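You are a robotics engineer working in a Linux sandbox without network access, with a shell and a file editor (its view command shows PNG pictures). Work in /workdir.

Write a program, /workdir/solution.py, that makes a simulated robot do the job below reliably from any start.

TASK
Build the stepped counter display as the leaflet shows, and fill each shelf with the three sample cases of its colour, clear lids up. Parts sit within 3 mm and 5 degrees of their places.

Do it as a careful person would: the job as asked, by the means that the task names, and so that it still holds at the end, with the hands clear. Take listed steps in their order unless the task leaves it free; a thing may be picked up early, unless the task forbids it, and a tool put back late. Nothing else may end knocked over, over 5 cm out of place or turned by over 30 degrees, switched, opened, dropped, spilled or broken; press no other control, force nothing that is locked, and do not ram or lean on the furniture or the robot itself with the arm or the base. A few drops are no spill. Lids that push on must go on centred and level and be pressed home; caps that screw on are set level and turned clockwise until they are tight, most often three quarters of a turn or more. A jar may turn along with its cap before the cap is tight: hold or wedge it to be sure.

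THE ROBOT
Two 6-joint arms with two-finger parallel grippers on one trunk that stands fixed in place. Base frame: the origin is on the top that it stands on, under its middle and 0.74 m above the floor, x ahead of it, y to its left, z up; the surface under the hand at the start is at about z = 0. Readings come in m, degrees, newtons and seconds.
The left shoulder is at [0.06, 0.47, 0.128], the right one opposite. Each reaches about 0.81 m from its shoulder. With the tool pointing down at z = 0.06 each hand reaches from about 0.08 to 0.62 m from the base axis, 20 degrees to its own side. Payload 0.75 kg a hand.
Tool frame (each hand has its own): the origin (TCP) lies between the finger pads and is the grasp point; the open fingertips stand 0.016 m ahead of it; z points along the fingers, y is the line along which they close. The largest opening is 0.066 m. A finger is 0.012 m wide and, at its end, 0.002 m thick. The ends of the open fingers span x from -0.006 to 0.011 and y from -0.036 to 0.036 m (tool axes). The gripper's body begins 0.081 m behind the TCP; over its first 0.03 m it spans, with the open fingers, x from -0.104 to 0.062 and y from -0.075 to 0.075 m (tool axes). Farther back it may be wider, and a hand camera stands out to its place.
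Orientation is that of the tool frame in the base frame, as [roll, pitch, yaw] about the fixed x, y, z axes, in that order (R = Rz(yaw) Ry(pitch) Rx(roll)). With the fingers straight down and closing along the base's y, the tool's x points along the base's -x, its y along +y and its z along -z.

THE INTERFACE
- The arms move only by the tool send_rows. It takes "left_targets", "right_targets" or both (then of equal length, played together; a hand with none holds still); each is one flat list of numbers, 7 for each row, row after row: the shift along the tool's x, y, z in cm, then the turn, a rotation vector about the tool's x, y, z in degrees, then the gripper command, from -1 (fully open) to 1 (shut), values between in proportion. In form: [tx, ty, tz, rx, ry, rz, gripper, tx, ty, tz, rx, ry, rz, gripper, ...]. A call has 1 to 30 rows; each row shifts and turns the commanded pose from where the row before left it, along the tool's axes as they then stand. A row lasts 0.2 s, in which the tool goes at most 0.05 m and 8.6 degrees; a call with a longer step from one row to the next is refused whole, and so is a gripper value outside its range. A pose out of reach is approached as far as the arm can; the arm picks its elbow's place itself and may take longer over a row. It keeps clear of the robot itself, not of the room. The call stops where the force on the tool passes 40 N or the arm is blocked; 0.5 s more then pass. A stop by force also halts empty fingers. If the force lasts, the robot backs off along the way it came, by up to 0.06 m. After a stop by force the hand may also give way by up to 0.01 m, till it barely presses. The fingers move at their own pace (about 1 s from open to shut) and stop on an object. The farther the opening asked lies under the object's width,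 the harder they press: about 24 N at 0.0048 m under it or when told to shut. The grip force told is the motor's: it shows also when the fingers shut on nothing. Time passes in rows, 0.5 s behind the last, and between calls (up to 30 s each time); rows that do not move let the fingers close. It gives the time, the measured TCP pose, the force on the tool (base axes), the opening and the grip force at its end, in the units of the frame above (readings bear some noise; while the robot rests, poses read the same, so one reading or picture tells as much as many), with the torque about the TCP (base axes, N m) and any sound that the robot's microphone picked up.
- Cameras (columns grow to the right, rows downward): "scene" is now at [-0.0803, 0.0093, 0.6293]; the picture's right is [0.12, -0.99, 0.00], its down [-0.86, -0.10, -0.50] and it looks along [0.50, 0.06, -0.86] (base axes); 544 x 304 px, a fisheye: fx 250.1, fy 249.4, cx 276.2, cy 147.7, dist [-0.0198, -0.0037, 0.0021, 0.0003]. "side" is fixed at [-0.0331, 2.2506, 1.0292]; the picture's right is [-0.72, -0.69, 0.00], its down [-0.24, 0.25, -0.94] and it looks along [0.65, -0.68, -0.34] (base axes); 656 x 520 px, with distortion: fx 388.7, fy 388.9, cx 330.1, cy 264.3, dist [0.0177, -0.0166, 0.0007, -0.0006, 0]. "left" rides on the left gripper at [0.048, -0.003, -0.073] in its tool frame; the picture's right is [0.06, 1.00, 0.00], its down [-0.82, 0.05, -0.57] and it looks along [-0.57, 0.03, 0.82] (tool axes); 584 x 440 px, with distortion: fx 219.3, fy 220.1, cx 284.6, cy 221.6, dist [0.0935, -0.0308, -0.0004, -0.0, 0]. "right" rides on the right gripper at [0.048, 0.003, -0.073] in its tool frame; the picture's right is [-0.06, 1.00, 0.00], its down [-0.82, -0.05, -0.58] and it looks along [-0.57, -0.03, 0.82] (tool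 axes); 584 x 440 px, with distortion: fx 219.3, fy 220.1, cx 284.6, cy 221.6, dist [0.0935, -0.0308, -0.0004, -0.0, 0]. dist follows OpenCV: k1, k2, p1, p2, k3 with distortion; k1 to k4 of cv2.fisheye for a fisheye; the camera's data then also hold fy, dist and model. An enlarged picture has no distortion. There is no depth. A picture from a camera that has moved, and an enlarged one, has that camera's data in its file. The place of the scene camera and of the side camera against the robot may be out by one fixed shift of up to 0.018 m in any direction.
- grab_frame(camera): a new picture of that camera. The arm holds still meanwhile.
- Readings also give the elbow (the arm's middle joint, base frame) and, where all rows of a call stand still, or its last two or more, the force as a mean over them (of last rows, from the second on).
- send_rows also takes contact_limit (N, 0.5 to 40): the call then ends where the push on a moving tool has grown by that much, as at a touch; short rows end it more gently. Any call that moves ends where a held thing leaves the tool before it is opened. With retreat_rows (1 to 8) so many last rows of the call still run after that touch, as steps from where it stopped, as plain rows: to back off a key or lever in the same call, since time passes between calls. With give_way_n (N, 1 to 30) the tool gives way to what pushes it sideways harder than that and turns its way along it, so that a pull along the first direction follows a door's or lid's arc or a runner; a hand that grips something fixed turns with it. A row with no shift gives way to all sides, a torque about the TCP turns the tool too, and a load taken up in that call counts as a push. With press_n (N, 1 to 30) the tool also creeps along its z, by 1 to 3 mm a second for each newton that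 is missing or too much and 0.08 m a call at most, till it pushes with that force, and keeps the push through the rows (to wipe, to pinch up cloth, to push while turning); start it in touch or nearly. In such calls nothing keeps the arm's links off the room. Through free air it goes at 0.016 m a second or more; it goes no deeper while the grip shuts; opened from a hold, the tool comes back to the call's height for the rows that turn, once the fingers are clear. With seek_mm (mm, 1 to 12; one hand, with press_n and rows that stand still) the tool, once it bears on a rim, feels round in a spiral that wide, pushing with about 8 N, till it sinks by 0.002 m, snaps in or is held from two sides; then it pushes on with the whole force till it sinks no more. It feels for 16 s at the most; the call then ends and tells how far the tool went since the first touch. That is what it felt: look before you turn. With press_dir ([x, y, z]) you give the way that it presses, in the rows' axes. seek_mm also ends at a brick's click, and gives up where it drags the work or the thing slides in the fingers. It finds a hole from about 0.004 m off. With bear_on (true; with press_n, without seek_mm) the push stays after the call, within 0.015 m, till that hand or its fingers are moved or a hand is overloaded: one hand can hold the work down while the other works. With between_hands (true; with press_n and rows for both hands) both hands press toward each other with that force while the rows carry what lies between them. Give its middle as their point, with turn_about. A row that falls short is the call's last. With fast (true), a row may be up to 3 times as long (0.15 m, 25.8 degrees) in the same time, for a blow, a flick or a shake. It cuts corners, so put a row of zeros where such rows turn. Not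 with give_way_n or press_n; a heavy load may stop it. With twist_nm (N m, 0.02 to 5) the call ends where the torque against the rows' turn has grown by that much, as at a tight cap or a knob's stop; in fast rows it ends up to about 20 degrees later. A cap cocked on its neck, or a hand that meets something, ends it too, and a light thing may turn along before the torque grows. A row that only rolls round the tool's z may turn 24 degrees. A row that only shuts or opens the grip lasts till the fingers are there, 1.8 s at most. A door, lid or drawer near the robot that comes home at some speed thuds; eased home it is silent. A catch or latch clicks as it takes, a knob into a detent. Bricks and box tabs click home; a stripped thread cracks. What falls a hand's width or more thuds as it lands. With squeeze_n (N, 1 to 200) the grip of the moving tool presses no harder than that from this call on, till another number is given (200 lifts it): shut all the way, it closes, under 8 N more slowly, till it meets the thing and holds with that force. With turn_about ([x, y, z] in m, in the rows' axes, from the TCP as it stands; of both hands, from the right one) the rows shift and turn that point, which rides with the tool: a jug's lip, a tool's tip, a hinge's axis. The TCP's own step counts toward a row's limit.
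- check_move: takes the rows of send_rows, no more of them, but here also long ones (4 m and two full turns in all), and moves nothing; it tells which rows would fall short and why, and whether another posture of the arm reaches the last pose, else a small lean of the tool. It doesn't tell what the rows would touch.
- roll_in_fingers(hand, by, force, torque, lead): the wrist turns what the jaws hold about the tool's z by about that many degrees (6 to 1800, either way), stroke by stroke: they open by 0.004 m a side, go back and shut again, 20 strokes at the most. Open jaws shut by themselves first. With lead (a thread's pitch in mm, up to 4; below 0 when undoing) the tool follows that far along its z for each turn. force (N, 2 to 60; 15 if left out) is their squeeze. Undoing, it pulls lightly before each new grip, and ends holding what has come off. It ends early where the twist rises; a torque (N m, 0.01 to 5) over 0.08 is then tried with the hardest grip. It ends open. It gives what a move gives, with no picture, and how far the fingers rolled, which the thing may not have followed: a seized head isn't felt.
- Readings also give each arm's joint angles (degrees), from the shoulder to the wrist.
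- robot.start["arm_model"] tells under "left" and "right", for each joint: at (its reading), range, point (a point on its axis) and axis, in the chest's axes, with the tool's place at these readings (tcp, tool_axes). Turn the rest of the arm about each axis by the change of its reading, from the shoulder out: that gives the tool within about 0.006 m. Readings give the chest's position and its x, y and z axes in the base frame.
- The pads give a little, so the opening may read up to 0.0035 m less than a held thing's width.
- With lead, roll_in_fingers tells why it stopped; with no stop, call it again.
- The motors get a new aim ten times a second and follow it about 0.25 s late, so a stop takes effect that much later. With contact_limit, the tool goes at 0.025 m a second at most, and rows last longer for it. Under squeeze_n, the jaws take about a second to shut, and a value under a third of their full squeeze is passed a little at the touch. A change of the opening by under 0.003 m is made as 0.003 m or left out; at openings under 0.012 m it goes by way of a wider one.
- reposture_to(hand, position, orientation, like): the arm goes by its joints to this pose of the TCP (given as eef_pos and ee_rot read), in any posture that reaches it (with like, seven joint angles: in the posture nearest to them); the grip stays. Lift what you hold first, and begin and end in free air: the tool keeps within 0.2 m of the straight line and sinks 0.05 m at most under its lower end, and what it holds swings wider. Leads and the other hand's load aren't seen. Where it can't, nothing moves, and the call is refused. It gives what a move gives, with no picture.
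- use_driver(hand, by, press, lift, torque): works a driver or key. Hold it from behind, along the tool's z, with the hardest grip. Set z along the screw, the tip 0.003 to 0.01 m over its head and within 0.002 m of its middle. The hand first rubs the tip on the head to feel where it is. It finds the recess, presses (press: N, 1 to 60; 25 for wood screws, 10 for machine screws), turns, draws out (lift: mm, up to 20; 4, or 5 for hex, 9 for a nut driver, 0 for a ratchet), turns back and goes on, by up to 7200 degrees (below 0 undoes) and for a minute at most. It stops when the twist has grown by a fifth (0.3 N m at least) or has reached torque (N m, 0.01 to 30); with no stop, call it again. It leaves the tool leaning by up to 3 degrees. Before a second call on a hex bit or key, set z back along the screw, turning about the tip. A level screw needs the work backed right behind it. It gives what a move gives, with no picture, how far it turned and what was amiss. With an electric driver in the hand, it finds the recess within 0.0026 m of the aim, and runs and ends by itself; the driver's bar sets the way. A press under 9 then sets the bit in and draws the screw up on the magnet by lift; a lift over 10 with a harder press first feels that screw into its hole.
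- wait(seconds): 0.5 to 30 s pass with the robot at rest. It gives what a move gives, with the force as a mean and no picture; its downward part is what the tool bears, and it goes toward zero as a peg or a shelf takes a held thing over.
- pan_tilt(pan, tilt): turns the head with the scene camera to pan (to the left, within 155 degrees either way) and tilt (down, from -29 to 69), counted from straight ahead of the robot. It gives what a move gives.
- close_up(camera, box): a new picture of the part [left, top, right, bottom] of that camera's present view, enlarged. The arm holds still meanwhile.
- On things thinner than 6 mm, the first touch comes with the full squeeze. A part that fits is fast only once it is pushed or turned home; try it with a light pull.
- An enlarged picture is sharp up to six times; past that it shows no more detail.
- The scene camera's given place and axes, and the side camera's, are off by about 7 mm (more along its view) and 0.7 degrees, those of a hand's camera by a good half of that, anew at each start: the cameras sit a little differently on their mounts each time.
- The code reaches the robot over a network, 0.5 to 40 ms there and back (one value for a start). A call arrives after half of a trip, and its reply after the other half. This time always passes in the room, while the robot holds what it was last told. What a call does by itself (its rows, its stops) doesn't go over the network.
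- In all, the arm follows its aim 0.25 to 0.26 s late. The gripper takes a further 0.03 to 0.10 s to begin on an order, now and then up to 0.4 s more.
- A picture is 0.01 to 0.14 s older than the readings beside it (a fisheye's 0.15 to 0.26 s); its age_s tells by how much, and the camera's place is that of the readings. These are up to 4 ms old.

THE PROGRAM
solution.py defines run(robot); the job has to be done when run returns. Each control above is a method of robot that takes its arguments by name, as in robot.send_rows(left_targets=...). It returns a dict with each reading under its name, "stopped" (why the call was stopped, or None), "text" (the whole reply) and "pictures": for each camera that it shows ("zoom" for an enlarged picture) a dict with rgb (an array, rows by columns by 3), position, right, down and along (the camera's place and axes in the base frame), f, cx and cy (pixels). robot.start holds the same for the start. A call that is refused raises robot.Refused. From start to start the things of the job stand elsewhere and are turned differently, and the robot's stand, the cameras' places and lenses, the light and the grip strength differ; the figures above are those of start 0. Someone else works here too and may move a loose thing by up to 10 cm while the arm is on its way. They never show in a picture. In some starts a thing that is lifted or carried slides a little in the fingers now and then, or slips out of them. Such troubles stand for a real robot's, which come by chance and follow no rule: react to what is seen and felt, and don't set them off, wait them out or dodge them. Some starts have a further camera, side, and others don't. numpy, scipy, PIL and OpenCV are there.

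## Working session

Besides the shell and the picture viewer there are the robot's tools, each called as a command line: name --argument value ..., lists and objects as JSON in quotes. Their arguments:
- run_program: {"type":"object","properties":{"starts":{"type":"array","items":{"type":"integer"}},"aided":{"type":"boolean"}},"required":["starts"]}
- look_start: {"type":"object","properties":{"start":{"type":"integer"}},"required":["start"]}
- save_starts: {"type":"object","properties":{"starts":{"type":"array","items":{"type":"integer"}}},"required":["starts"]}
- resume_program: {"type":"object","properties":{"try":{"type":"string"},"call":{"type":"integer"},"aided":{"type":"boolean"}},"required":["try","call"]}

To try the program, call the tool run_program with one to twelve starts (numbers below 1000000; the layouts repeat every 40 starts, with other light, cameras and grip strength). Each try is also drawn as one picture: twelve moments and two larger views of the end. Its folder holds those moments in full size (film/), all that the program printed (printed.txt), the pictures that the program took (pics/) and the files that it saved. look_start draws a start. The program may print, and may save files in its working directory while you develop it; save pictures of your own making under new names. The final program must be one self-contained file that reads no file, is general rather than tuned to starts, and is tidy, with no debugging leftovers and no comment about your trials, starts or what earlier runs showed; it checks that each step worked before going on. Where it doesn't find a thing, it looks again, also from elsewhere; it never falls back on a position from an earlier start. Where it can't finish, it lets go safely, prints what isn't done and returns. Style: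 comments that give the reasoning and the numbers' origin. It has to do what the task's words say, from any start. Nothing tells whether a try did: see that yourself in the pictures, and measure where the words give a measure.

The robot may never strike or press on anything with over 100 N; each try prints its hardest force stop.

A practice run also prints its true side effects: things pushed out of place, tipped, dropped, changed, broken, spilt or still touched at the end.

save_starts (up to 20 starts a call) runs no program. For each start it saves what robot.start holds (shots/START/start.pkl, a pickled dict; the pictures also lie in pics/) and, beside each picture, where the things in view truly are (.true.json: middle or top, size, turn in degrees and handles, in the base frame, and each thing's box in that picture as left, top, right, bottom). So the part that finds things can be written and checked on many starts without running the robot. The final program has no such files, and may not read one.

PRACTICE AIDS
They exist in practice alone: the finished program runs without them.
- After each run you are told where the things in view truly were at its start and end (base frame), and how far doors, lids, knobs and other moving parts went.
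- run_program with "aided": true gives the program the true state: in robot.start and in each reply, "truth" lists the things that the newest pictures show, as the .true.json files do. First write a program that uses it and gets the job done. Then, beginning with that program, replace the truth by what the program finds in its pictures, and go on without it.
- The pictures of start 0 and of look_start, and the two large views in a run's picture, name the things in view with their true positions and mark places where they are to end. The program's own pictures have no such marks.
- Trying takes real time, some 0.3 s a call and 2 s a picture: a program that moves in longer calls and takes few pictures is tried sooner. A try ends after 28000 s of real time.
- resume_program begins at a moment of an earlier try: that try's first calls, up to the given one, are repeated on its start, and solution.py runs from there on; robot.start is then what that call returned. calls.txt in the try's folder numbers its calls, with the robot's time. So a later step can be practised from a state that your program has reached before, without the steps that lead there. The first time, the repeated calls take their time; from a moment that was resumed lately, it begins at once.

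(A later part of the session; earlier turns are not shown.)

run_program --starts '[51,80,81,82,83,84,86,93]'

```text
start 51: the program ran to its end; ended at 361 s after 283 calls; force stops 0; side effects: none; picture: runs/057_start51/film.png
truly, at the start (base frame, m): display plinth middle [0.502, -0.019, 0.011], turned 81.0 degrees; stepped cheek middle [0.53, 0.187, 0.055], turned 90.0 degrees; stepped cheek middle [0.53, 0.235, 0.055], turned 90.0 degrees; display shelf middle [0.551, -0.315, 0.009], turned 100.0 degrees; sample case middle [0.53, 0.345, 0.013], turned 83.0 degrees; sample case middle [0.605, 0.285, 0.013], turned 83.0 degrees; sample case middle [0.439, 0.368, 0.013], turned -87.0 degrees; display shelf middle [0.478, -0.328, 0.009], turned 100.0 degrees; sample case middle [0.605, 0.405, 0.013], turned 93.0 degrees; sample case middle [0.362, 0.35, 0.009], turned 148.0 degrees; sample case middle [0.456, 0.276, 0.013], turned 119.0 degrees; display shelf middle [0.623, -0.302, 0.009], turned 100.0 degrees; sample case middle [0.361, 0.286, 0.009], turned 72.0 degrees; sample case middle [0.53, 0.405, 0.013], turned 88.0 degrees; sample case middle [0.605, 0.345, 0.013], turned 88.0 degrees; header sign middle [0.417, -0.339, 0.042], turned 100.0 degrees
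truly, at the end (base frame, m): display plinth middle [0.485, 0.006, 0.011], turned -139.0 degrees; stepped cheek middle [0.419, -0.052, 0.06], turned -139.0 degrees; stepped cheek middle [0.552, 0.064, 0.06], turned -139.0 degrees; display shelf middle [0.551, -0.315, 0.009], turned 100.0 degrees; sample case middle [0.53, 0.345, 0.013], turned 83.0 degrees; sample case middle [0.605, 0.285, 0.013], turned 83.0 degrees; sample case middle [0.439, 0.368, 0.013], turned -87.0 degrees; display shelf middle [0.478, -0.328, 0.009], turned 100.0 degrees; sample case middle [0.605, 0.405, 0.013], turned 93.0 degrees; sample case middle [0.362, 0.35, 0.009], turned 148.0 degrees; sample case middle [0.456, 0.276, 0.013], turned 119.0 degrees; display shelf middle [0.623, -0.302, 0.009], turned 100.0 degrees; sample case middle [0.361, 0.286, 0.009], turned 72.0 degrees; sample case middle [0.53, 0.405, 0.013], turned 88.0 degrees; sample case middle [0.605, 0.345, 0.013], turned 88.0 degrees; header sign middle [0.417, -0.339, 0.042], turned 100.0 degrees
Trying again: the plinth is not where it was
 194, in step
    self.fill(name, colour, base, seat)
    ~~~~~~~~~^^^^^^^^^^^^^^^^^^^^^^^^^^
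  File "/workdir/src/i_build.py", line 156, in fill
    self.fetch(arm, part, hold, opening)
    ~~~~~~~~~~^^^^^^^^^^^^^^^^^^^^^^^^^^
  File "/workdir/src/h_work.py", line 162, in fetch
    self.take(arm, thing, hold, opening, GRIPS[thing.name][0])
    ~~~~~~~~~^^^^^^^^^^^^^^^^^^^^^^^^^^^^^^^^^^^^^^^^^^^^^^^^^
  File "/workdir/src/h_work.py", line 124, in take
    self.come_to(arm, thing, hold, opening)
    ~~~~~~~~~~~~^^^^^^^^^^^^^^^^^^^^^^^^^^^
  File "/workdir/src/h_work.py", line 119, in come_to
    self.lower(arm, thing.T @ hold, 2)
    ~~~~~~~~~~^^^^^^^^^^^^^^^^^^^^^^^^
  File "/workdir/dev/drops.py", line 14, in lower
    if k in done or arm.held.name not in C['kinds']: return low(s,arm,aim,depth)
                    ^^^^^^^^^^^^^
AttributeError: 'NoneType' object has no attribute 'name'

start 80: the program ran to its end; ended at 386 s after 313 calls; force stops 0; side effects: show tray a is still touched; picture: runs/057_start80/film.png
truly, at the start (base frame, m): display plinth middle [0.52, 0.017, 0.011], turned 100.0 degrees; stepped cheek middle [0.53, 0.187, 0.055], turned 90.0 degrees; stepped cheek middle [0.53, 0.235, 0.055], turned 90.0 degrees; display shelf middle [0.562, -0.266, 0.009], turned 102.0 degrees; sample case middle [0.53, 0.345, 0.013], turned 83.0 degrees; sample case middle [0.605, 0.285, 0.013], turned 83.0 degrees; sample case middle [0.364, 0.391, 0.009], turned 147.0 degrees; display shelf middle [0.49, -0.282, 0.009], turned 102.0 degrees; sample case middle [0.605, 0.405, 0.013], turned 93.0 degrees; sample case middle [0.427, 0.28, 0.013], turned -6.0 degrees; sample case middle [0.53, 0.285, 0.013], turned 98.0 degrees; display shelf middle [0.635, -0.251, 0.009], turned 102.0 degrees; sample case middle [0.469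, 0.39, 0.013], turned 44.0 degrees; sample case middle [0.552, 0.422, 0.013], turned 163.0 degrees; sample case middle [0.605, 0.345, 0.013], turned 88.0 degrees; header sign middle [0.429, -0.294, 0.042], turned 102.0 degrees
truly, at the end (base frame, m): display plinth middle [0.448, 0.002, 0.011], turned -150.0 degrees; stepped cheek middle [0.373, -0.042, 0.06], turned -150.0 degrees; stepped cheek middle [0.524, 0.047, 0.06], turned -150.0 degrees; display shelf middle [0.562, -0.266, 0.009], turned 102.0 degrees; sample case middle [0.53, 0.345, 0.013], turned 83.0 degrees; sample case middle [0.605, 0.285, 0.013], turned 83.0 degrees; sample case middle [0.364, 0.391, 0.009], turned 147.0 degrees; display shelf middle [0.49, -0.282, 0.009], turned 102.0 degrees; sample case middle [0.605, 0.405, 0.013], turned 93.0 degrees; sample case middle [0.427, 0.28, 0.013], turned -6.0 degrees; sample case middle [0.53, 0.285, 0.013], turned 98.0 degrees; display shelf middle [0.635, -0.251, 0.009], turned 102.0 degrees; sample case middle [0.469, 0.39, 0.013], turned 44.0 degrees; sample case middle [0.552, 0.422, 0.013], turned 163.0 degrees; sample case middle [0.605, 0.345, 0.013], turned 88.0 degrees; header sign middle [0.429, -0.294, 0.042], turned 102.0 degrees
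Trying again: the fingers missed the plinth
 194, in step
    self.fill(name, colour, base, seat)
    ~~~~~~~~~^^^^^^^^^^^^^^^^^^^^^^^^^^
  File "/workdir/src/i_build.py", line 156, in fill
    self.fetch(arm, part, hold, opening)
    ~~~~~~~~~~^^^^^^^^^^^^^^^^^^^^^^^^^^
  File "/workdir/src/h_work.py", line 162, in fetch
    self.take(arm, thing, hold, opening, GRIPS[thing.name][0])
    ~~~~~~~~~^^^^^^^^^^^^^^^^^^^^^^^^^^^^^^^^^^^^^^^^^^^^^^^^^
  File "/workdir/src/h_work.py", line 124, in take
    self.come_to(arm, thing, hold, opening)
    ~~~~~~~~~~~~^^^^^^^^^^^^^^^^^^^^^^^^^^^
  File "/workdir/src/h_work.py", line 119, in come_to
    self.lower(arm, thing.T @ hold, 2)
    ~~~~~~~~~~^^^^^^^^^^^^^^^^^^^^^^^^
  File "/workdir/dev/drops.py", line 14, in lower
    if k in done or arm.held.name not in C['kinds']: return low(s,arm,aim,depth)
                    ^^^^^^^^^^^^^
AttributeError: 'NoneType' object has no attribute 'name'

start 81: the program ran to its end; ended at 341 s after 268 calls; force stops 0; side effects: none; picture: runs/057_start81/film.png
truly, at the start (base frame, m): display plinth middle [0.498, -0.008, 0.011], turned 84.0 degrees; stepped cheek middle [0.48, 0.187, 0.055], turned 90.0 degrees; stepped cheek middle [0.48, 0.235, 0.055], turned 90.0 degrees; display shelf middle [0.508, -0.296, 0.009], turned 80.0 degrees; sample case middle [0.48, 0.345, 0.013], turned 83.0 degrees; sample case middle [0.555, 0.285, 0.013], turned 83.0 degrees; sample case middle [0.384, 0.284, 0.013], turned -45.0 degrees; display shelf middle [0.435, -0.283, 0.009], turned 80.0 degrees; sample case middle [0.563, 0.419, 0.013], turned -130.0 degrees; sample case middle [0.31, 0.346, 0.009], turned 131.0 degrees; sample case middle [0.48, 0.285, 0.013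], turned 98.0 degrees; display shelf middle [0.581, -0.31, 0.009], turned 80.0 degrees; sample case middle [0.405, 0.345, 0.013], turned 98.0 degrees; sample case middle [0.423, 0.418, 0.013], turned -31.0 degrees; sample case middle [0.555, 0.345, 0.013], turned 88.0 degrees; header sign middle [0.374, -0.272, 0.042], turned 80.0 degrees
truly, at the end (base frame, m): display plinth middle [0.442, -0.001, 0.011], turned -142.0 degrees; stepped cheek middle [0.374, -0.056, 0.06], turned -142.0 degrees; stepped cheek middle [0.511, 0.055, 0.06], turned -142.0 degrees; display shelf middle [0.508, -0.296, 0.009], turned 80.0 degrees; sample case middle [0.48, 0.345, 0.013], turned 83.0 degrees; sample case middle [0.555, 0.285, 0.013], turned 83.0 degrees; sample case middle [0.384, 0.284, 0.013], turned -45.0 degrees; display shelf middle [0.435, -0.283, 0.009], turned 80.0 degrees; sample case middle [0.563, 0.419, 0.013], turned -130.0 degrees; sample case middle [0.31, 0.346, 0.009], turned 131.0 degrees; sample case middle [0.48, 0.285, 0.013], turned 98.0 degrees; display shelf middle [0.581, -0.31, 0.009], turned 80.0 degrees; sample case middle [0.405, 0.345, 0.013], turned 98.0 degrees; sample case middle [0.423, 0.418, 0.013], turned -31.0 degrees; sample case middle [0.555, 0.345, 0.013], turned 88.0 degrees; header sign middle [0.374, -0.272, 0.042], turned 80.0 degrees
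 194, in step
    self.fill(name, colour, base, seat)
    ~~~~~~~~~^^^^^^^^^^^^^^^^^^^^^^^^^^
  File "/workdir/src/i_build.py", line 156, in fill
    self.fetch(arm, part, hold, opening)
    ~~~~~~~~~~^^^^^^^^^^^^^^^^^^^^^^^^^^
  File "/workdir/src/h_work.py", line 162, in fetch
    self.take(arm, thing, hold, opening, GRIPS[thing.name][0])
    ~~~~~~~~~^^^^^^^^^^^^^^^^^^^^^^^^^^^^^^^^^^^^^^^^^^^^^^^^^
  File "/workdir/src/h_work.py", line 124, in take
    self.come_to(arm, thing, hold, opening)
    ~~~~~~~~~~~~^^^^^^^^^^^^^^^^^^^^^^^^^^^
  File "/workdir/src/h_work.py", line 119, in come_to
    self.lower(arm, thing.T @ hold, 2)
    ~~~~~~~~~~^^^^^^^^^^^^^^^^^^^^^^^^
  File "/workdir/dev/drops.py", line 14, in lower
    if k in done or arm.held.name not in C['kinds']: return low(s,arm,aim,depth)
                    ^^^^^^^^^^^^^
AttributeError: 'NoneType' object has no attribute 'name'

start 82: the program ran to its end; ended at 358 s after 268 calls; force stops 0; side effects: none; picture: runs/057_start82/film.png
truly, at the start (base frame, m): display plinth middle [0.552, -0.061, 0.011], turned -161.0 degrees; stepped cheek middle [0.53, 0.137, 0.055], turned 90.0 degrees; stepped cheek middle [0.53, 0.185, 0.055], turned 90.0 degrees; display shelf middle [0.567, -0.347, 0.009], turned 97.0 degrees; sample case middle [0.53, 0.295, 0.013], turned 83.0 degrees; sample case middle [0.535, 0.234, 0.013], turned 42.0 degrees; sample case middle [0.455, 0.355, 0.013], turned 83.0 degrees; display shelf middle [0.493, -0.356, 0.009], turned 97.0 degrees; sample case middle [0.605, 0.355, 0.013], turned 93.0 degrees; sample case middle [0.455, 0.235, 0.013], turned 93.0 degrees; sample case middle [0.362, 0.331, 0.009], turned -20.0 degrees; display shelf middle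 [0.64, -0.338, 0.009], turned 97.0 degrees; sample case middle [0.455, 0.295, 0.013], turned 98.0 degrees; sample case middle [0.53, 0.355, 0.013], turned 88.0 degrees; sample case middle [0.619, 0.223, 0.013], turned -93.0 degrees; header sign middle [0.432, -0.364, 0.042], turned 97.0 degrees
truly, at the end (base frame, m): display plinth middle [0.421, -0.029, 0.011], turned 19.0 degrees; stepped cheek middle [0.338, -0.059, 0.06], turned -161.0 degrees; stepped cheek middle [0.504, 0.0, 0.06], turned -161.0 degrees; display shelf middle [0.567, -0.347, 0.009], turned 97.0 degrees; sample case middle [0.53, 0.295, 0.013], turned 83.0 degrees; sample case middle [0.535, 0.234, 0.013], turned 42.0 degrees; sample case middle [0.455, 0.355, 0.013], turned 83.0 degrees; display shelf middle [0.493, -0.356, 0.009], turned 97.0 degrees; sample case middle [0.605, 0.355, 0.013], turned 93.0 degrees; sample case middle [0.455, 0.235, 0.013], turned 93.0 degrees; sample case middle [0.362, 0.331, 0.009], turned -20.0 degrees; display shelf middle [0.64, -0.338, 0.009], turned 97.0 degrees; sample case middle [0.455, 0.295, 0.013], turned 98.0 degrees; sample case middle [0.53, 0.355, 0.013], turned 88.0 degrees; sample case middle [0.619, 0.223, 0.013], turned -93.0 degrees; header sign middle [0.432, -0.364, 0.042], turned 97.0 degrees
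 194, in step
    self.fill(name, colour, base, seat)
    ~~~~~~~~~^^^^^^^^^^^^^^^^^^^^^^^^^^
  File "/workdir/src/i_build.py", line 156, in fill
    self.fetch(arm, part, hold, opening)
    ~~~~~~~~~~^^^^^^^^^^^^^^^^^^^^^^^^^^
  File "/workdir/src/h_work.py", line 162, in fetch
    self.take(arm, thing, hold, opening, GRIPS[thing.name][0])
    ~~~~~~~~~^^^^^^^^^^^^^^^^^^^^^^^^^^^^^^^^^^^^^^^^^^^^^^^^^
  File "/workdir/src/h_work.py", line 124, in take
    self.come_to(arm, thing, hold, opening)
    ~~~~~~~~~~~~^^^^^^^^^^^^^^^^^^^^^^^^^^^
  File "/workdir/src/h_work.py", line 119, in come_to
    self.lower(arm, thing.T @ hold, 2)
    ~~~~~~~~~~^^^^^^^^^^^^^^^^^^^^^^^^
  File "/workdir/dev/drops.py", line 14, in lower
    if k in done or arm.held.name not in C['kinds']: return low(s,arm,aim,depth)
                    ^^^^^^^^^^^^^
AttributeError: 'NoneType' object has no attribute 'name'

start 83: the program ran to its end; ended at 387 s after 307 calls; force stops 0; side effects: none; picture: runs/057_start83/film.png
truly, at the start (base frame, m): display plinth middle [0.513, -0.043, 0.011], turned 87.0 degrees; stepped cheek middle [0.53, 0.137, 0.055], turned 90.0 degrees; stepped cheek middle [0.53, 0.185, 0.055], turned 90.0 degrees; display shelf middle [0.546, -0.344, 0.009], turned 98.0 degrees; sample case middle [0.521, 0.317, 0.013], turned -127.0 degrees; sample case middle [0.605, 0.235, 0.013], turned 83.0 degrees; sample case middle [0.455, 0.355, 0.013], turned 83.0 degrees; display shelf middle [0.473, -0.353, 0.009], turned 98.0 degrees; sample case middle [0.586, 0.345, 0.013], turned 88.0 degrees; sample case middle [0.455, 0.235, 0.013], turned 93.0 degrees; sample case middle [0.53, 0.235, 0.013], turned 98.0 degrees; display shelf middle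 [0.619, -0.334, 0.009], turned 98.0 degrees; sample case middle [0.455, 0.295, 0.013], turned 98.0 degrees; sample case middle [0.361, 0.233, 0.009], turned 82.0 degrees; sample case middle [0.605, 0.295, 0.013], turned 88.0 degrees; header sign middle [0.411, -0.362, 0.042], turned 98.0 degrees
truly, at the end (base frame, m): display plinth middle [0.454, -0.038, 0.011], turned -138.0 degrees; stepped cheek middle [0.519, 0.021, 0.06], turned -138.0 degrees; stepped cheek middle [0.389, -0.098, 0.06], turned -138.0 degrees; display shelf middle [0.546, -0.344, 0.009], turned 98.0 degrees; sample case middle [0.521, 0.317, 0.013], turned -127.0 degrees; sample case middle [0.605, 0.235, 0.013], turned 83.0 degrees; sample case middle [0.455, 0.355, 0.013], turned 83.0 degrees; display shelf middle [0.473, -0.353, 0.009], turned 98.0 degrees; sample case middle [0.586, 0.345, 0.013], turned 88.0 degrees; sample case middle [0.455, 0.235, 0.013], turned 93.0 degrees; sample case middle [0.53, 0.235, 0.013], turned 98.0 degrees; display shelf middle [0.619, -0.334, 0.009], turned 98.0 degrees; sample case middle [0.455, 0.295, 0.013], turned 98.0 degrees; sample case middle [0.361, 0.233, 0.009], turned 82.0 degrees; sample case middle [0.605, 0.295, 0.013], turned 88.0 degrees; header sign middle [0.411, -0.362, 0.042], turned 98.0 degrees
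 194, in step
    self.fill(name, colour, base, seat)
    ~~~~~~~~~^^^^^^^^^^^^^^^^^^^^^^^^^^
  File "/workdir/src/i_build.py", line 156, in fill
    self.fetch(arm, part, hold, opening)
    ~~~~~~~~~~^^^^^^^^^^^^^^^^^^^^^^^^^^
  File "/workdir/src/h_work.py", line 162, in fetch
    self.take(arm, thing, hold, opening, GRIPS[thing.name][0])
    ~~~~~~~~~^^^^^^^^^^^^^^^^^^^^^^^^^^^^^^^^^^^^^^^^^^^^^^^^^
  File "/workdir/src/h_work.py", line 124, in take
    self.come_to(arm, thing, hold, opening)
    ~~~~~~~~~~~~^^^^^^^^^^^^^^^^^^^^^^^^^^^
  File "/workdir/src/h_work.py", line 119, in come_to
    self.lower(arm, thing.T @ hold, 2)
    ~~~~~~~~~~^^^^^^^^^^^^^^^^^^^^^^^^
  File "/workdir/dev/drops.py", line 14, in lower
    if k in done or arm.held.name not in C['kinds']: return low(s,arm,aim,depth)
                    ^^^^^^^^^^^^^
AttributeError: 'NoneType' object has no attribute 'name'

start 84: the program ran to its end; ended at 339 s after 272 calls; force stops 0; side effects: none; picture: runs/057_start84/film.png
truly, at the start (base frame, m): display plinth middle [0.559, -0.041, 0.011], turned -7.0 degrees; stepped cheek middle [0.53, 0.137, 0.055], turned 90.0 degrees; stepped cheek middle [0.53, 0.185, 0.055], turned 90.0 degrees; display shelf middle [0.552, -0.333, 0.009], turned 74.0 degrees; sample case middle [0.53, 0.295, 0.013], turned 83.0 degrees; sample case middle [0.605, 0.235, 0.013], turned 83.0 degrees; sample case middle [0.536, 0.225, 0.013], turned 154.0 degrees; display shelf middle [0.481, -0.313, 0.009], turned 74.0 degrees; sample case middle [0.605, 0.355, 0.013], turned 93.0 degrees; sample case middle [0.363, 0.314, 0.009], turned -1.0 degrees; sample case middle [0.363, 0.252, 0.009], turned -86.0 degrees; display shelf middle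 [0.623, -0.354, 0.009], turned 74.0 degrees; sample case middle [0.43, 0.294, 0.013], turned 101.0 degrees; sample case middle [0.438, 0.373, 0.013], turned -7.0 degrees; sample case middle [0.605, 0.295, 0.013], turned 88.0 degrees; header sign middle [0.421, -0.296, 0.042], turned 74.0 degrees
truly, at the end (base frame, m): display plinth middle [0.435, -0.04, 0.011], turned -145.0 degrees; stepped cheek middle [0.363, -0.09, 0.06], turned -145.0 degrees; stepped cheek middle [0.506, 0.011, 0.06], turned -145.0 degrees; display shelf middle [0.551, -0.334, 0.009], turned 74.0 degrees; sample case middle [0.532, 0.299, 0.013], turned 83.0 degrees; sample case middle [0.607, 0.238, 0.013], turned 83.0 degrees; sample case middle [0.538, 0.229, 0.013], turned 153.0 degrees; display shelf middle [0.48, -0.314, 0.009], turned 74.0 degrees; sample case middle [0.607, 0.358, 0.013], turned 93.0 degrees; sample case middle [0.363, 0.314, 0.009], turned -1.0 degrees; sample case middle [0.363, 0.252, 0.009], turned -86.0 degrees; display shelf middle [0.622, -0.354, 0.009], turned 74.0 degrees; sample case middle [0.432, 0.298, 0.013], turned 101.0 degrees; sample case middle [0.44, 0.377, 0.013], turned -7.0 degrees; sample case middle [0.607, 0.298, 0.013], turned 88.0 degrees; header sign middle [0.42, -0.298, 0.042], turned 75.0 degrees
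 194, in step
    self.fill(name, colour, base, seat)
    ~~~~~~~~~^^^^^^^^^^^^^^^^^^^^^^^^^^
  File "/workdir/src/i_build.py", line 156, in fill
    self.fetch(arm, part, hold, opening)
    ~~~~~~~~~~^^^^^^^^^^^^^^^^^^^^^^^^^^
  File "/workdir/src/h_work.py", line 162, in fetch
    self.take(arm, thing, hold, opening, GRIPS[thing.name][0])
    ~~~~~~~~~^^^^^^^^^^^^^^^^^^^^^^^^^^^^^^^^^^^^^^^^^^^^^^^^^
  File "/workdir/src/h_work.py", line 124, in take
    self.come_to(arm, thing, hold, opening)
    ~~~~~~~~~~~~^^^^^^^^^^^^^^^^^^^^^^^^^^^
  File "/workdir/src/h_work.py", line 119, in come_to
    self.lower(arm, thing.T @ hold, 2)
    ~~~~~~~~~~^^^^^^^^^^^^^^^^^^^^^^^^
  File "/workdir/dev/drops.py", line 14, in lower
    if k in done or arm.held.name not in C['kinds']: return low(s,arm,aim,depth)
                    ^^^^^^^^^^^^^
AttributeError: 'NoneType' object has no attribute 'name'

start 86: the program ran to its end; ended at 387 s after 286 calls; force stops 0; side effects: show tray a is still touched; picture: runs/057_start86/film.png
truly, at the start (base frame, m): display plinth middle [0.523, -0.034, 0.011], turned -90.0 degrees; stepped cheek middle [0.539, 0.135, 0.055], turned 89.0 degrees; stepped cheek middle [0.54, 0.183, 0.055], turned 89.0 degrees; display shelf middle [0.576, -0.333, 0.009], turned 93.0 degrees; sample case middle [0.542, 0.293, 0.013], turned 82.0 degrees; sample case middle [0.616, 0.232, 0.013], turned 82.0 degrees; sample case middle [0.457, 0.349, 0.013], turned 96.0 degrees; display shelf middle [0.502, -0.338, 0.009], turned 93.0 degrees; sample case middle [0.618, 0.352, 0.013], turned 92.0 degrees; sample case middle [0.466, 0.235, 0.013], turned 92.0 degrees; sample case middle [0.362, 0.289, 0.009], turned -158.0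 degrees; display shelf middle [0.65, -0.329, 0.009], turned 93.0 degrees; sample case middle [0.604, 0.295, 0.013], turned 107.0 degrees; sample case middle [0.522, 0.371, 0.013], turned 14.0 degrees; sample case middle [0.525, 0.225, 0.013], turned -127.0 degrees; header sign middle [0.441, -0.341, 0.042], turned 93.0 degrees
truly, at the end (base frame, m): display plinth middle [0.436, -0.032, 0.011], turned 29.0 degrees; stepped cheek middle [0.513, 0.011, 0.06], turned -151.0 degrees; stepped cheek middle [0.36, -0.076, 0.06], turned -151.0 degrees; display shelf middle [0.576, -0.333, 0.009], turned 93.0 degrees; sample case middle [0.543, 0.294, 0.013], turned 82.0 degrees; sample case middle [0.617, 0.233, 0.013], turned 82.0 degrees; sample case middle [0.458, 0.35, 0.013], turned 96.0 degrees; display shelf middle [0.502, -0.338, 0.009], turned 93.0 degrees; sample case middle [0.619, 0.353, 0.013], turned 92.0 degrees; sample case middle [0.467, 0.236, 0.013], turned 92.0 degrees; sample case middle [0.362, 0.289, 0.009], turned -158.0 degrees; display shelf middle [0.65, -0.329, 0.009], turned 93.0 degrees; sample case middle [0.605, 0.296, 0.013], turned 107.0 degrees; sample case middle [0.522, 0.372, 0.013], turned 14.0 degrees; sample case middle [0.525, 0.226, 0.013], turned -127.0 degrees; header sign middle [0.441, -0.341, 0.042], turned 93.0 degrees
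 194, in step
    self.fill(name, colour, base, seat)
    ~~~~~~~~~^^^^^^^^^^^^^^^^^^^^^^^^^^
  File "/workdir/src/i_build.py", line 156, in fill
    self.fetch(arm, part, hold, opening)
    ~~~~~~~~~~^^^^^^^^^^^^^^^^^^^^^^^^^^
  File "/workdir/src/h_work.py", line 162, in fetch
    self.take(arm, thing, hold, opening, GRIPS[thing.name][0])
    ~~~~~~~~~^^^^^^^^^^^^^^^^^^^^^^^^^^^^^^^^^^^^^^^^^^^^^^^^^
  File "/workdir/src/h_work.py", line 124, in take
    self.come_to(arm, thing, hold, opening)
    ~~~~~~~~~~~~^^^^^^^^^^^^^^^^^^^^^^^^^^^
  File "/workdir/src/h_work.py", line 119, in come_to
    self.lower(arm, thing.T @ hold, 2)
    ~~~~~~~~~~^^^^^^^^^^^^^^^^^^^^^^^^
  File "/workdir/dev/drops.py", line 14, in lower
    if k in done or arm.held.name not in C['kinds']: return low(s,arm,aim,depth)
                    ^^^^^^^^^^^^^
AttributeError: 'NoneType' object has no attribute 'name'

start 93: the program ran to its end; ended at 327 s after 252 calls; force stops 0; side effects: none; picture: runs/057_start93/film.png
truly, at the start (base frame, m): display plinth middle [0.52, 0.037, 0.011], turned 82.0 degrees; stepped cheek middle [0.521, 0.204, 0.055], turned 90.0 degrees; stepped cheek middle [0.521, 0.252, 0.055], turned 90.0 degrees; display shelf middle [0.54, -0.243, 0.009], turned 98.0 degrees; sample case middle [0.522, 0.362, 0.013], turned 83.0 degrees; sample case middle [0.597, 0.301, 0.013], turned 83.0 degrees; sample case middle [0.408, 0.365, 0.013], turned 40.0 degrees; display shelf middle [0.467, -0.254, 0.009], turned 98.0 degrees; sample case middle [0.579, 0.422, 0.013], turned -3.0 degrees; sample case middle [0.408, 0.299, 0.013], turned 92.0 degrees; sample case middle [0.522, 0.302, 0.013], turned 98.0 degrees; display shelf middle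 [0.613, -0.232, 0.009], turned 98.0 degrees; sample case middle [0.467, 0.335, 0.013], turned 92.0 degrees; sample case middle [0.485, 0.414, 0.013], turned -86.0 degrees; sample case middle [0.597, 0.361, 0.013], turned 88.0 degrees; header sign middle [0.405, -0.263, 0.042], turned 98.0 degrees
truly, at the end (base frame, m): display plinth middle [0.469, 0.021, 0.011], turned -129.0 degrees; stepped cheek middle [0.525, 0.089, 0.06], turned -129.0 degrees; stepped cheek middle [0.413, -0.047, 0.06], turned -130.0 degrees; display shelf middle [0.54, -0.243, 0.009], turned 98.0 degrees; sample case middle [0.522, 0.362, 0.013], turned 83.0 degrees; sample case middle [0.597, 0.301, 0.013], turned 83.0 degrees; sample case middle [0.408, 0.365, 0.013], turned 40.0 degrees; display shelf middle [0.467, -0.254, 0.009], turned 98.0 degrees; sample case middle [0.579, 0.422, 0.013], turned -3.0 degrees; sample case middle [0.408, 0.299, 0.013], turned 92.0 degrees; sample case middle [0.522, 0.302, 0.013], turned 98.0 degrees; display shelf middle [0.613, -0.232, 0.009], turned 98.0 degrees; sample case middle [0.467, 0.335, 0.013], turned 92.0 degrees; sample case middle [0.485, 0.414, 0.013], turned -86.0 degrees; sample case middle [0.597, 0.361, 0.013], turned 88.0 degrees; header sign middle [0.405, -0.263, 0.042], turned 98.0 degrees
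 194, in step
    self.fill(name, colour, base, seat)
    ~~~~~~~~~^^^^^^^^^^^^^^^^^^^^^^^^^^
  File "/workdir/src/i_build.py", line 156, in fill
    self.fetch(arm, part, hold, opening)
    ~~~~~~~~~~^^^^^^^^^^^^^^^^^^^^^^^^^^
  File "/workdir/src/h_work.py", line 162, in fetch
    self.take(arm, thing, hold, opening, GRIPS[thing.name][0])
    ~~~~~~~~~^^^^^^^^^^^^^^^^^^^^^^^^^^^^^^^^^^^^^^^^^^^^^^^^^
  File "/workdir/src/h_work.py", line 124, in take
    self.come_to(arm, thing, hold, opening)
    ~~~~~~~~~~~~^^^^^^^^^^^^^^^^^^^^^^^^^^^
  File "/workdir/src/h_work.py", line 119, in come_to
    self.lower(arm, thing.T @ hold, 2)
    ~~~~~~~~~~^^^^^^^^^^^^^^^^^^^^^^^^
  File "/workdir/dev/drops.py", line 14, in lower
    if k in done or arm.held.name not in C['kinds']: return low(s,arm,aim,depth)
                    ^^^^^^^^^^^^^
AttributeError: 'NoneType' object has no attribute 'name'
```

```bash
cd /workdir/dev; cat drops.py; cat whole.py; cat build.py; wc -l ../src/*
```

```text
import sys; sys.path.insert(0,'/workdir/dev')
from harness import *
import i_build
from i_build import *
watch(Builder)
mf=Builder.match_fallen
def match_fallen(s,part,rest,views):
    note=s.robot.n; open(f'fallen{note}.pkl','wb').write(dumps(s,part,rest,views))
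    q=mf(s,part,rest,views); cv2.imwrite(f'fallen{note}.jpg',picture(s.last_fit,f'{note} {q:.2f}')); s.last_fit=None; return q
Builder.match_fallen=match_fallen
rng=np.random.default_rng(1); done=set(); low=Builder.lower; C=dict(kinds=('shelf','case'),sig=5,high=30)
def lower(s,arm,aim,depth):
    k=len(s.places())
    if k in done or arm.held.name not in C['kinds']: return low(s,arm,aim,depth)
    done.add(k); by=np.r_[rng.normal(size=2)*C['sig'],rng.uniform(8,C['high'])]; log('DROP',by.round(1))
    arm.push((0,0,by[2]+8)); arm.push((*by[:2],0)); arm.grip(min(66,GRIPS[arm.held.name][0]+16)); arm.rise(30); arm.grip(0); arm.held.put(shifted(arm.held.T,-UP*0.03),arm.pads)
    raise Trouble('dropped')
Builder.lower=lower
import sys; sys.path.insert(0,'/workdir/dev')
from drops import *
C.update(kinds=())
@guarded
def run(robot): i_build.run(Proxy(robot))
# concatenates src into one file without the debugging; python3 build.py [out]
import ast,glob,re,sys
HEAD=open('/workdir/src/head.txt').read()
parts=[]
for f in sorted(glob.glob('/workdir/src/[a-z]_*.py')):
    s=open(f).read(); lines=s.split('\n'); drop=set()
    for n in ast.walk(ast.parse(s)):
        if isinstance(n,ast.Expr) and isinstance(n.value,ast.Call) and getattr(n.value.func,'id','')=='log' \
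           or isinstance(n,ast.FunctionDef) and n.name in('log','show','checkpoint') \
           or isinstance(n,ast.ImportFrom) and re.match(r'[a-z]_',n.module):
            drop|=set(range(n.lineno-1,n.end_lineno+(isinstance(n,ast.FunctionDef) and n.col_offset>0)))
    parts.append('\n'.join(l for i,l in enumerate(lines) if i not in drop and not l.endswith('# DBG')).strip('\n'))
text=HEAD+'\n\n\n'.join(parts)+'\n'
text=re.sub(r'\n{4,}','\n\n\n',text)
out=sys.argv[1] if sys.argv[1:] else '/workdir/solution.py'
open(out,'w').write(text)
tree=ast.parse(text)
# unused locals, names and attributes; long lines
for fn in ast.walk(tree):
    if isinstance(fn,ast.FunctionDef):
        st={n.id for n in ast.walk(fn) if isinstance(n,ast.Name) and isinstance(n.ctx,ast.Store)}|{a.arg for a in fn.args.args}
        ld={n.id for n in ast.walk(fn) if isinstance(n,ast.Name) and isinstance(n.ctx,ast.Load)}
        if st-ld-{'_','self'}: print('unused in',fn.name,st-ld-{'_','self'})
names={n.id for n in ast.walk(tree) if isinstance(n,ast.Name) and isinstance(n.ctx,ast.Load)}|{n.attr for n in ast.walk(tree) if isinstance(n,ast.Attribute) and isinstance(n.ctx,ast.Load)}
defs={n.name for n in ast.walk(tree) if isinstance(n,(ast.FunctionDef,ast.ClassDef))}|{n.attr for n in ast.walk(tree) if isinstance(n,ast.Attribute) and isinstance(n.ctx,ast.Store)}|{t.id for n in tree.body if isinstance(n,ast.Assign) for x in n.targets for t in ast.walk(x) if isinstance(t,ast.Name)}|{a.asname or a.name for n in tree.body if isinstance(n,(ast.Import,ast.ImportFrom)) for a in n.names}
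print('never read:',sorted(d for d in defs-names if not d.startswith('__')))
import builtins
bound=defs|{n.id for n in ast.walk(tree) if isinstance(n,ast.Name) and isinstance(n.ctx,ast.Store)}|{n.arg for n in ast.walk(tree) if isinstance(n,ast.arg)}|{n.name for n in ast.walk(tree) if isinstance(n,ast.ExceptHandler)}|set(dir(builtins))
print('undefined:',{n.id for n in ast.walk(tree) if isinstance(n,ast.Name)}-bound)
print(text.count('\n'),'lines; longer than 130:',[i+1 for i,l in enumerate(text.split('\n')) if len(l)>130])
      0 ../src/__pycache__
     97 ../src/a_geom.py
     73 ../src/b_chain.py
    501 ../src/c_vision.py
    178 ../src/d_shapes.py
    254 ../src/e_arm.py
    360 ../src/f_scene.py
    221 ../src/g_plan.py
    268 ../src/h_work.py
     11 ../src/head.txt
    283 ../src/i_build.py
   2246 totalwc: ../src/__pycache__: Is a directory
```

```bash
cd /workdir/src; cat i_build.py
```

```text
from h_work import *


# ------------------------------------------------------------------ the job

class Builder(Worker):
    def __init__(self, robot):
        super().__init__(robot)
        self.easel_start, self.stand = None, None
        self.troubles = 0  # since a part was last fitted
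        self.carrying = None  # the base and the seat for the part that a hand holds
        self.fallen = None  # the part that last left the fingers or the display, with its last known pose

    def places(self):
        """The places that are still empty, in the leaflet's order: kind of part, what it sits on, and where."""
        wanted = [('cheek', 'wood', self.plinth, (0, y, BOARD)) for y in (-CHEEK_Y, CHEEK_Y)]
        wanted += [('shelf', colour, self.plinth, (x, 0, BOARD + tread)) for colour, (x, tread) in STEPS.items()]
        for colour in STEPS:
            shelf = next(iter(self.named('shelf', colour)), None)
            wanted += [('case', colour, shelf, (0, y, POCKET_FLOOR)) for y in POCKETS]
        wanted += [('header', 'blue', self.plinth, (FORK_X, 0, BOARD + FORK_FLOOR - TONGUE))]
        return [(name, colour, base, pose(np.array(at) * MM)) for name, colour, base, at in wanted
                if not any(part.parent is base and part.seat is not None and norm(part.seat[:3, 3] / MM - at) < 1
                           for part in self.named(name, colour))]

    def make_room(self):
        """Where the leaflet leaves the arms too little room, it is pushed back by 35 mm, well within 5 cm."""
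        for easel in self.named('easel'):
            if self.easel_start is None:
                if min(self.best_stand(for_cheeks)[0] for for_cheeks in (True, False)) > 0.1:
                    return
                self.easel_start = easel.T
            for _ in range(3):
                left = 35 - gap(self.easel_start, easel.T)[0]
                log('easel', show(inv(self.easel_start) @ easel.T))
                if left < 7:
                    return
                arm, before, after = self.best_push(easel, min(left, 22))
                if arm is None:
                    return
                arm.asked = 0
                self.travel(arm, self.hover_over(arm, before, 60))
                arm.steer(shifted(before, UP * 0.02), 2, 2)
                arm.steer(before, 2, 2, 3)
                arm.follow([after], step_mm=4)
                arm.steer(after, 2, 3, 3)
                log('pushed', show(inv(after) @ arm.hand.T))
                arm.follow([before, shifted(before, UP * 0.04)], step_mm=10)
                easel.local = shifted(easel.T, -easel.T[:3, 0] * min(left, 22) * MM)
                self.park()
                self.views = []
                if not self.refind(easel, 0.025):
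                    raise Lost(easel)

    def stand_plinth(self, for_cheeks):
        """Slides and turns the plinth to where both arms can work on it."""
        plinth = self.plinth
        merit, goal = self.best_stand(for_cheeks)
        bare = len(self.family(plinth)) == 1
        turn = self.plinth_turn(goal, 180 if bare else 360)
        log('stand', round(merit, 2), show(goal), turn)
        for _ in range(6):
            now = flat(*plinth.T[:3, 3], yaw_of(goal) - turn)
            if abs(turn) < 12 and self.stand_merit(now, for_cheeks) > min(merit - 0.08, 0.45) or max(gap(now, goal)) < 3:
                break
            way = self.plinth_way(goal, turn)
            if not self.best_stroke(plinth, way)[2]:
                break
            self.slide(plinth, way)
            rest = turn - wrap(yaw_of(plinth.T) - yaw_of(way[0]) - turn / 2) - turn / 2
            turn = rest + wrap(yaw_of(goal) - yaw_of(plinth.T) - rest, 180 if bare else 360)
            log('  now', show(plinth.T), turn)
        if bare:
            plinth.local = min((plinth.T @ half for half in plinth.shape.alike), key=lambda T: gap(T, goal)[1])
        self.stand = for_cheeks

    def pull_near(self, shelf):
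        """Slides a far shelf sideways toward the robot, by 72 mm at most; tells whether there was room and reach for it."""
        toward = -shelf.T[:3, 0] * np.sign(shelf.T[0, 0])
        others = [thing for thing in self.parts(shelf) if thing.name != 'tray']
        way = [shelf.T]
        while len(way) < 7 and norm(self.right.chain.shoulder - way[-1][:3, 3]) > 0.53:
            ghost = Body('shelf', shelf.shape, shifted(way[-1], toward * 0.012))
            if clearance([ghost], others, 0.02) < 0.018:
                break
            way.append(ghost.T)
        if self.best_stroke(shelf, way)[2] < 2:
            return False
        self.slide(shelf, way)
        return True

    def look_out(self, point, distances, attempt):
        """Takes a free hand to where its camera sees the point, from another side at each attempt; gives its arm."""
        for arm in sorted(self.arms, key=lambda arm: norm(arm.chain.shoulder - point)):
            lookouts = [] if arm.held else self.lookouts(arm, point, distances)
            if lookouts:
                self.travel(arm, lookouts[5 * attempt % len(lookouts)])
                return arm

    def second_look(self, part, base, seat):
        """Inspects a doubted part once more; tells whether it sits on its seat after all."""
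        arm = self.look_out(part.T[:3, 3], (0.07, 0.1, 0.15), self.troubles)
        return arm and self.inspect(arm, part, base, seat, True)

    def locate(self, last):
        """Looks closely round the place where a missing part was last, as it may lie there tilted or on the display."""
        part, rest = Body(last.name, last.shape, colour=last.colour), self.resting(last)
        under = min([self.plinth, self.tray_at(rest[:3, 3])], key=lambda thing: gap(thing.T, rest)[0] * MM - thing.shape.radius)
        around = np.concatenate([carry(rest, part.shape.corners) + by for by in product((-0.04, 0.04), (-0.04, 0.04), (0,))])
        for attempt in self.troubles - 1 + np.arange(3):
            missing = len(self.named(part.name, part.colour)) < GRIPPED[part.name]
            arm = missing and self.look_out(carry(rest, part.shape.middle), (0.11, 0.15, 0.19), attempt)
            if not arm:
                break
            with suppress(Lost):
                self.look(arm, under, True)
                quality = self.match_fallen(part, rest, [self.hand_view(arm, around), self.scene_view(around)])
                log('fallen', part.name, round(quality, 2), show(inv(rest) @ part.T), show(part.T))
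                if quality > CLEAR[part.name] + 0.05:
                    part.put(part.T, under if max(gap(part.T, self.levelled(part))) > 2 else None)
                    self.things.append(part)
        self.park()

    def pick(self, name, colour, seat):
        """Of the loose parts of this kind and the two arms, the pair that does best: arm, part and way."""
        parts = [part for part in self.named(name, colour) if part.seat is None]
        if not parts:
            self.search(name, colour)
            parts = [part for part in self.named(name, colour) if part.seat is None]
        # What lies askew on the display is in the way of the others.
        parts = [part for part in parts if part.askew] or parts
        options = []
        for part in parts:
            for arm in sorted(self.arms, key=lambda arm: norm(arm.chain.shoulder - part.T[:3, 3])):
                options.append((arm, part, self.choose(arm, part, seat)))
                if options[-1][2][0] > 0.15:
                    break
        return max(options, key=lambda option: option[2][0])

    def fill(self, name, colour, base, seat):
        """Does one step toward filling this place."""
        arm = next((arm for arm in self.arms if arm.held), None)
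        if arm is None:
            arm, part, (merit, hold, opening, T) = self.pick(name, colour, base.T @ seat)
            log('FILL', name, colour, show(seat)[:3], arm.name, round(merit, 2), show(part.T), hold is not None and show(hold))
            # The far shelf is at the end of the arm's reach, where it steers poorly.
            if name == 'shelf' and not part.askew and (not merit or arm.chain.joints(part.T @ hold)[2] < 38):
                if self.pull_near(part):
                    return
            if part.askew and self.second_look(part, base, seat):
                return
            if not merit:
                self.stand = None
                raise Trouble(f'no hand can bring the {colour} {name} to its place')
            self.carrying = base, inv(base.T) @ T
            self.fetch(arm, part, hold, opening)
        part, (base, seat) = arm.held, self.carrying
        self.insert(arm, base, seat)
        self.let_go(arm, base.T @ seat, base)
        self.inspect(arm, part, base, seat)

    def search(self, name, colour):
        """Looks for a missing part with the scene camera, then with the hands' cameras from above."""
        count = len(self.named(name, colour)) + 1
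        if not self.troubles:  # after a trouble it has just looked
            self.park()
            self.survey()
        for x, y in product((0.4, 0.55, 0.27), (0, 0.3, -0.3)):
            arm = len(self.named(name, colour)) < count and self.look_out((x, y, 0), (0.15, 0.19), self.troubles)
            if arm:
                arm.note(self.robot.wait(seconds=0.5))
                self.views = [self.hand_view(arm)]
                self.find_new(name, colour, count, self.views[0])
        if len(self.named(name, colour)) < count:
            raise Trouble(f'the {colour} {name} is nowhere to be seen')

    def step(self):
        """Does the next piece of the job; tells whether there was one."""
        for arm in self.arms:
            if not arm.bias.looks:
                self.sight_in(arm, self.troubles)
        if not self.places():
            self.park()
            self.survey()
        if not self.places():
            return False
        name, colour, base, seat = self.places()[0]
        if name in ('cheek', 'shelf') and self.stand != (name == 'cheek') and not any(arm.held for arm in self.arms):
            self.park()
            self.survey()
            self.make_room()
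            self.stand_plinth(name == 'cheek')
        else:
            self.fill(name, colour, base, seat)
        return True

    def lose(self, part):
        self.forget(part)
        if part.parent:
            self.fallen = part
        part.put(part.T)

    def clear_hands(self, put_back):
        """Takes both hands away from the work. A part that is still held stays so, or is put back."""
        for arm in self.arms:
            arm.note(self.robot.wait(seconds=0.5))
            if arm.held and not arm.feels(GRIPS[arm.held.name][0]):
                self.lose(arm.held)
                arm.held = None
            if not arm.held and arm.asked < arm.opening - 2:
                arm.grip(min(arm.opening + 10, OPEN))
            if arm.at_work:
                arm.rise(40)
            if arm.held and put_back:
                self.put_back(arm)
        self.park()
        for arm in self.arms:
            if not arm.held:
                arm.grip(OPEN)

    def recover(self, trouble):
        """Gets the hands clear and finds out how things lie now."""
        lost = trouble.thing if isinstance(trouble, Lost) else None
        gone = lost and lost.name in GRIPPED and lost.seat is None and not any(arm.held is lost for arm in self.arms)
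        if gone:
            self.lose(lost)
        self.clear_hands(isinstance(trouble, BadHold) or self.troubles > 3)
        self.verify()
        # The search from afar takes all parts to stand level on the table or a tray. So it comes second for one
        # that has fallen, and is not believed where it finds a part just where the hand saw none.
        if self.fallen:
            self.locate(self.fallen)
        self.find_parts()
        if gone and lost is not self.fallen:
            for twin in self.named(lost.name, lost.colour):
                if twin.parent is None and gap(twin.T, lost.T)[0] < 8:
                    self.forget(twin)
            self.locate(lost)

    def build(self):
        self.wake()
        self.first_survey()
        trouble, fewest = None, len(self.places())
        while self.troubles < 10:
            self.checkpoint()  # DBG
            try:
                if trouble:
                    self.recover(trouble)
                    trouble = None
                if not self.step():
                    return
            except Trouble as new:
                log('TROUBLE', new)
                print('Trying again:', new)
                trouble, self.troubles = new, self.troubles + 1
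            if len(self.places()) < fewest:
                self.troubles, self.tried, fewest = 0, [], len(self.places())
        raise trouble

    def checkpoint(self):
        pass

    def finish(self):
        """Sets down what a hand still holds and gets both clear; tells what is not done."""
        for _ in range(3):
            try:
                self.clear_hands(True)
                break
            except (Trouble, self.robot.Refused) as trouble:
                print('While letting go:', trouble)
        if not self.named('plinth'):
            return ['everything']
        return [f'{colour} {name}' for name, colour, _, _ in self.places()]


def run(robot):
    builder = Builder(robot)
    try:
        builder.build()
    except (Trouble, robot.Refused) as trouble:
        print('Giving up:', trouble)
    undone = builder.finish()
    print('Not in place: ' + ', '.join(undone) if undone else 'The display is built and filled.')
```

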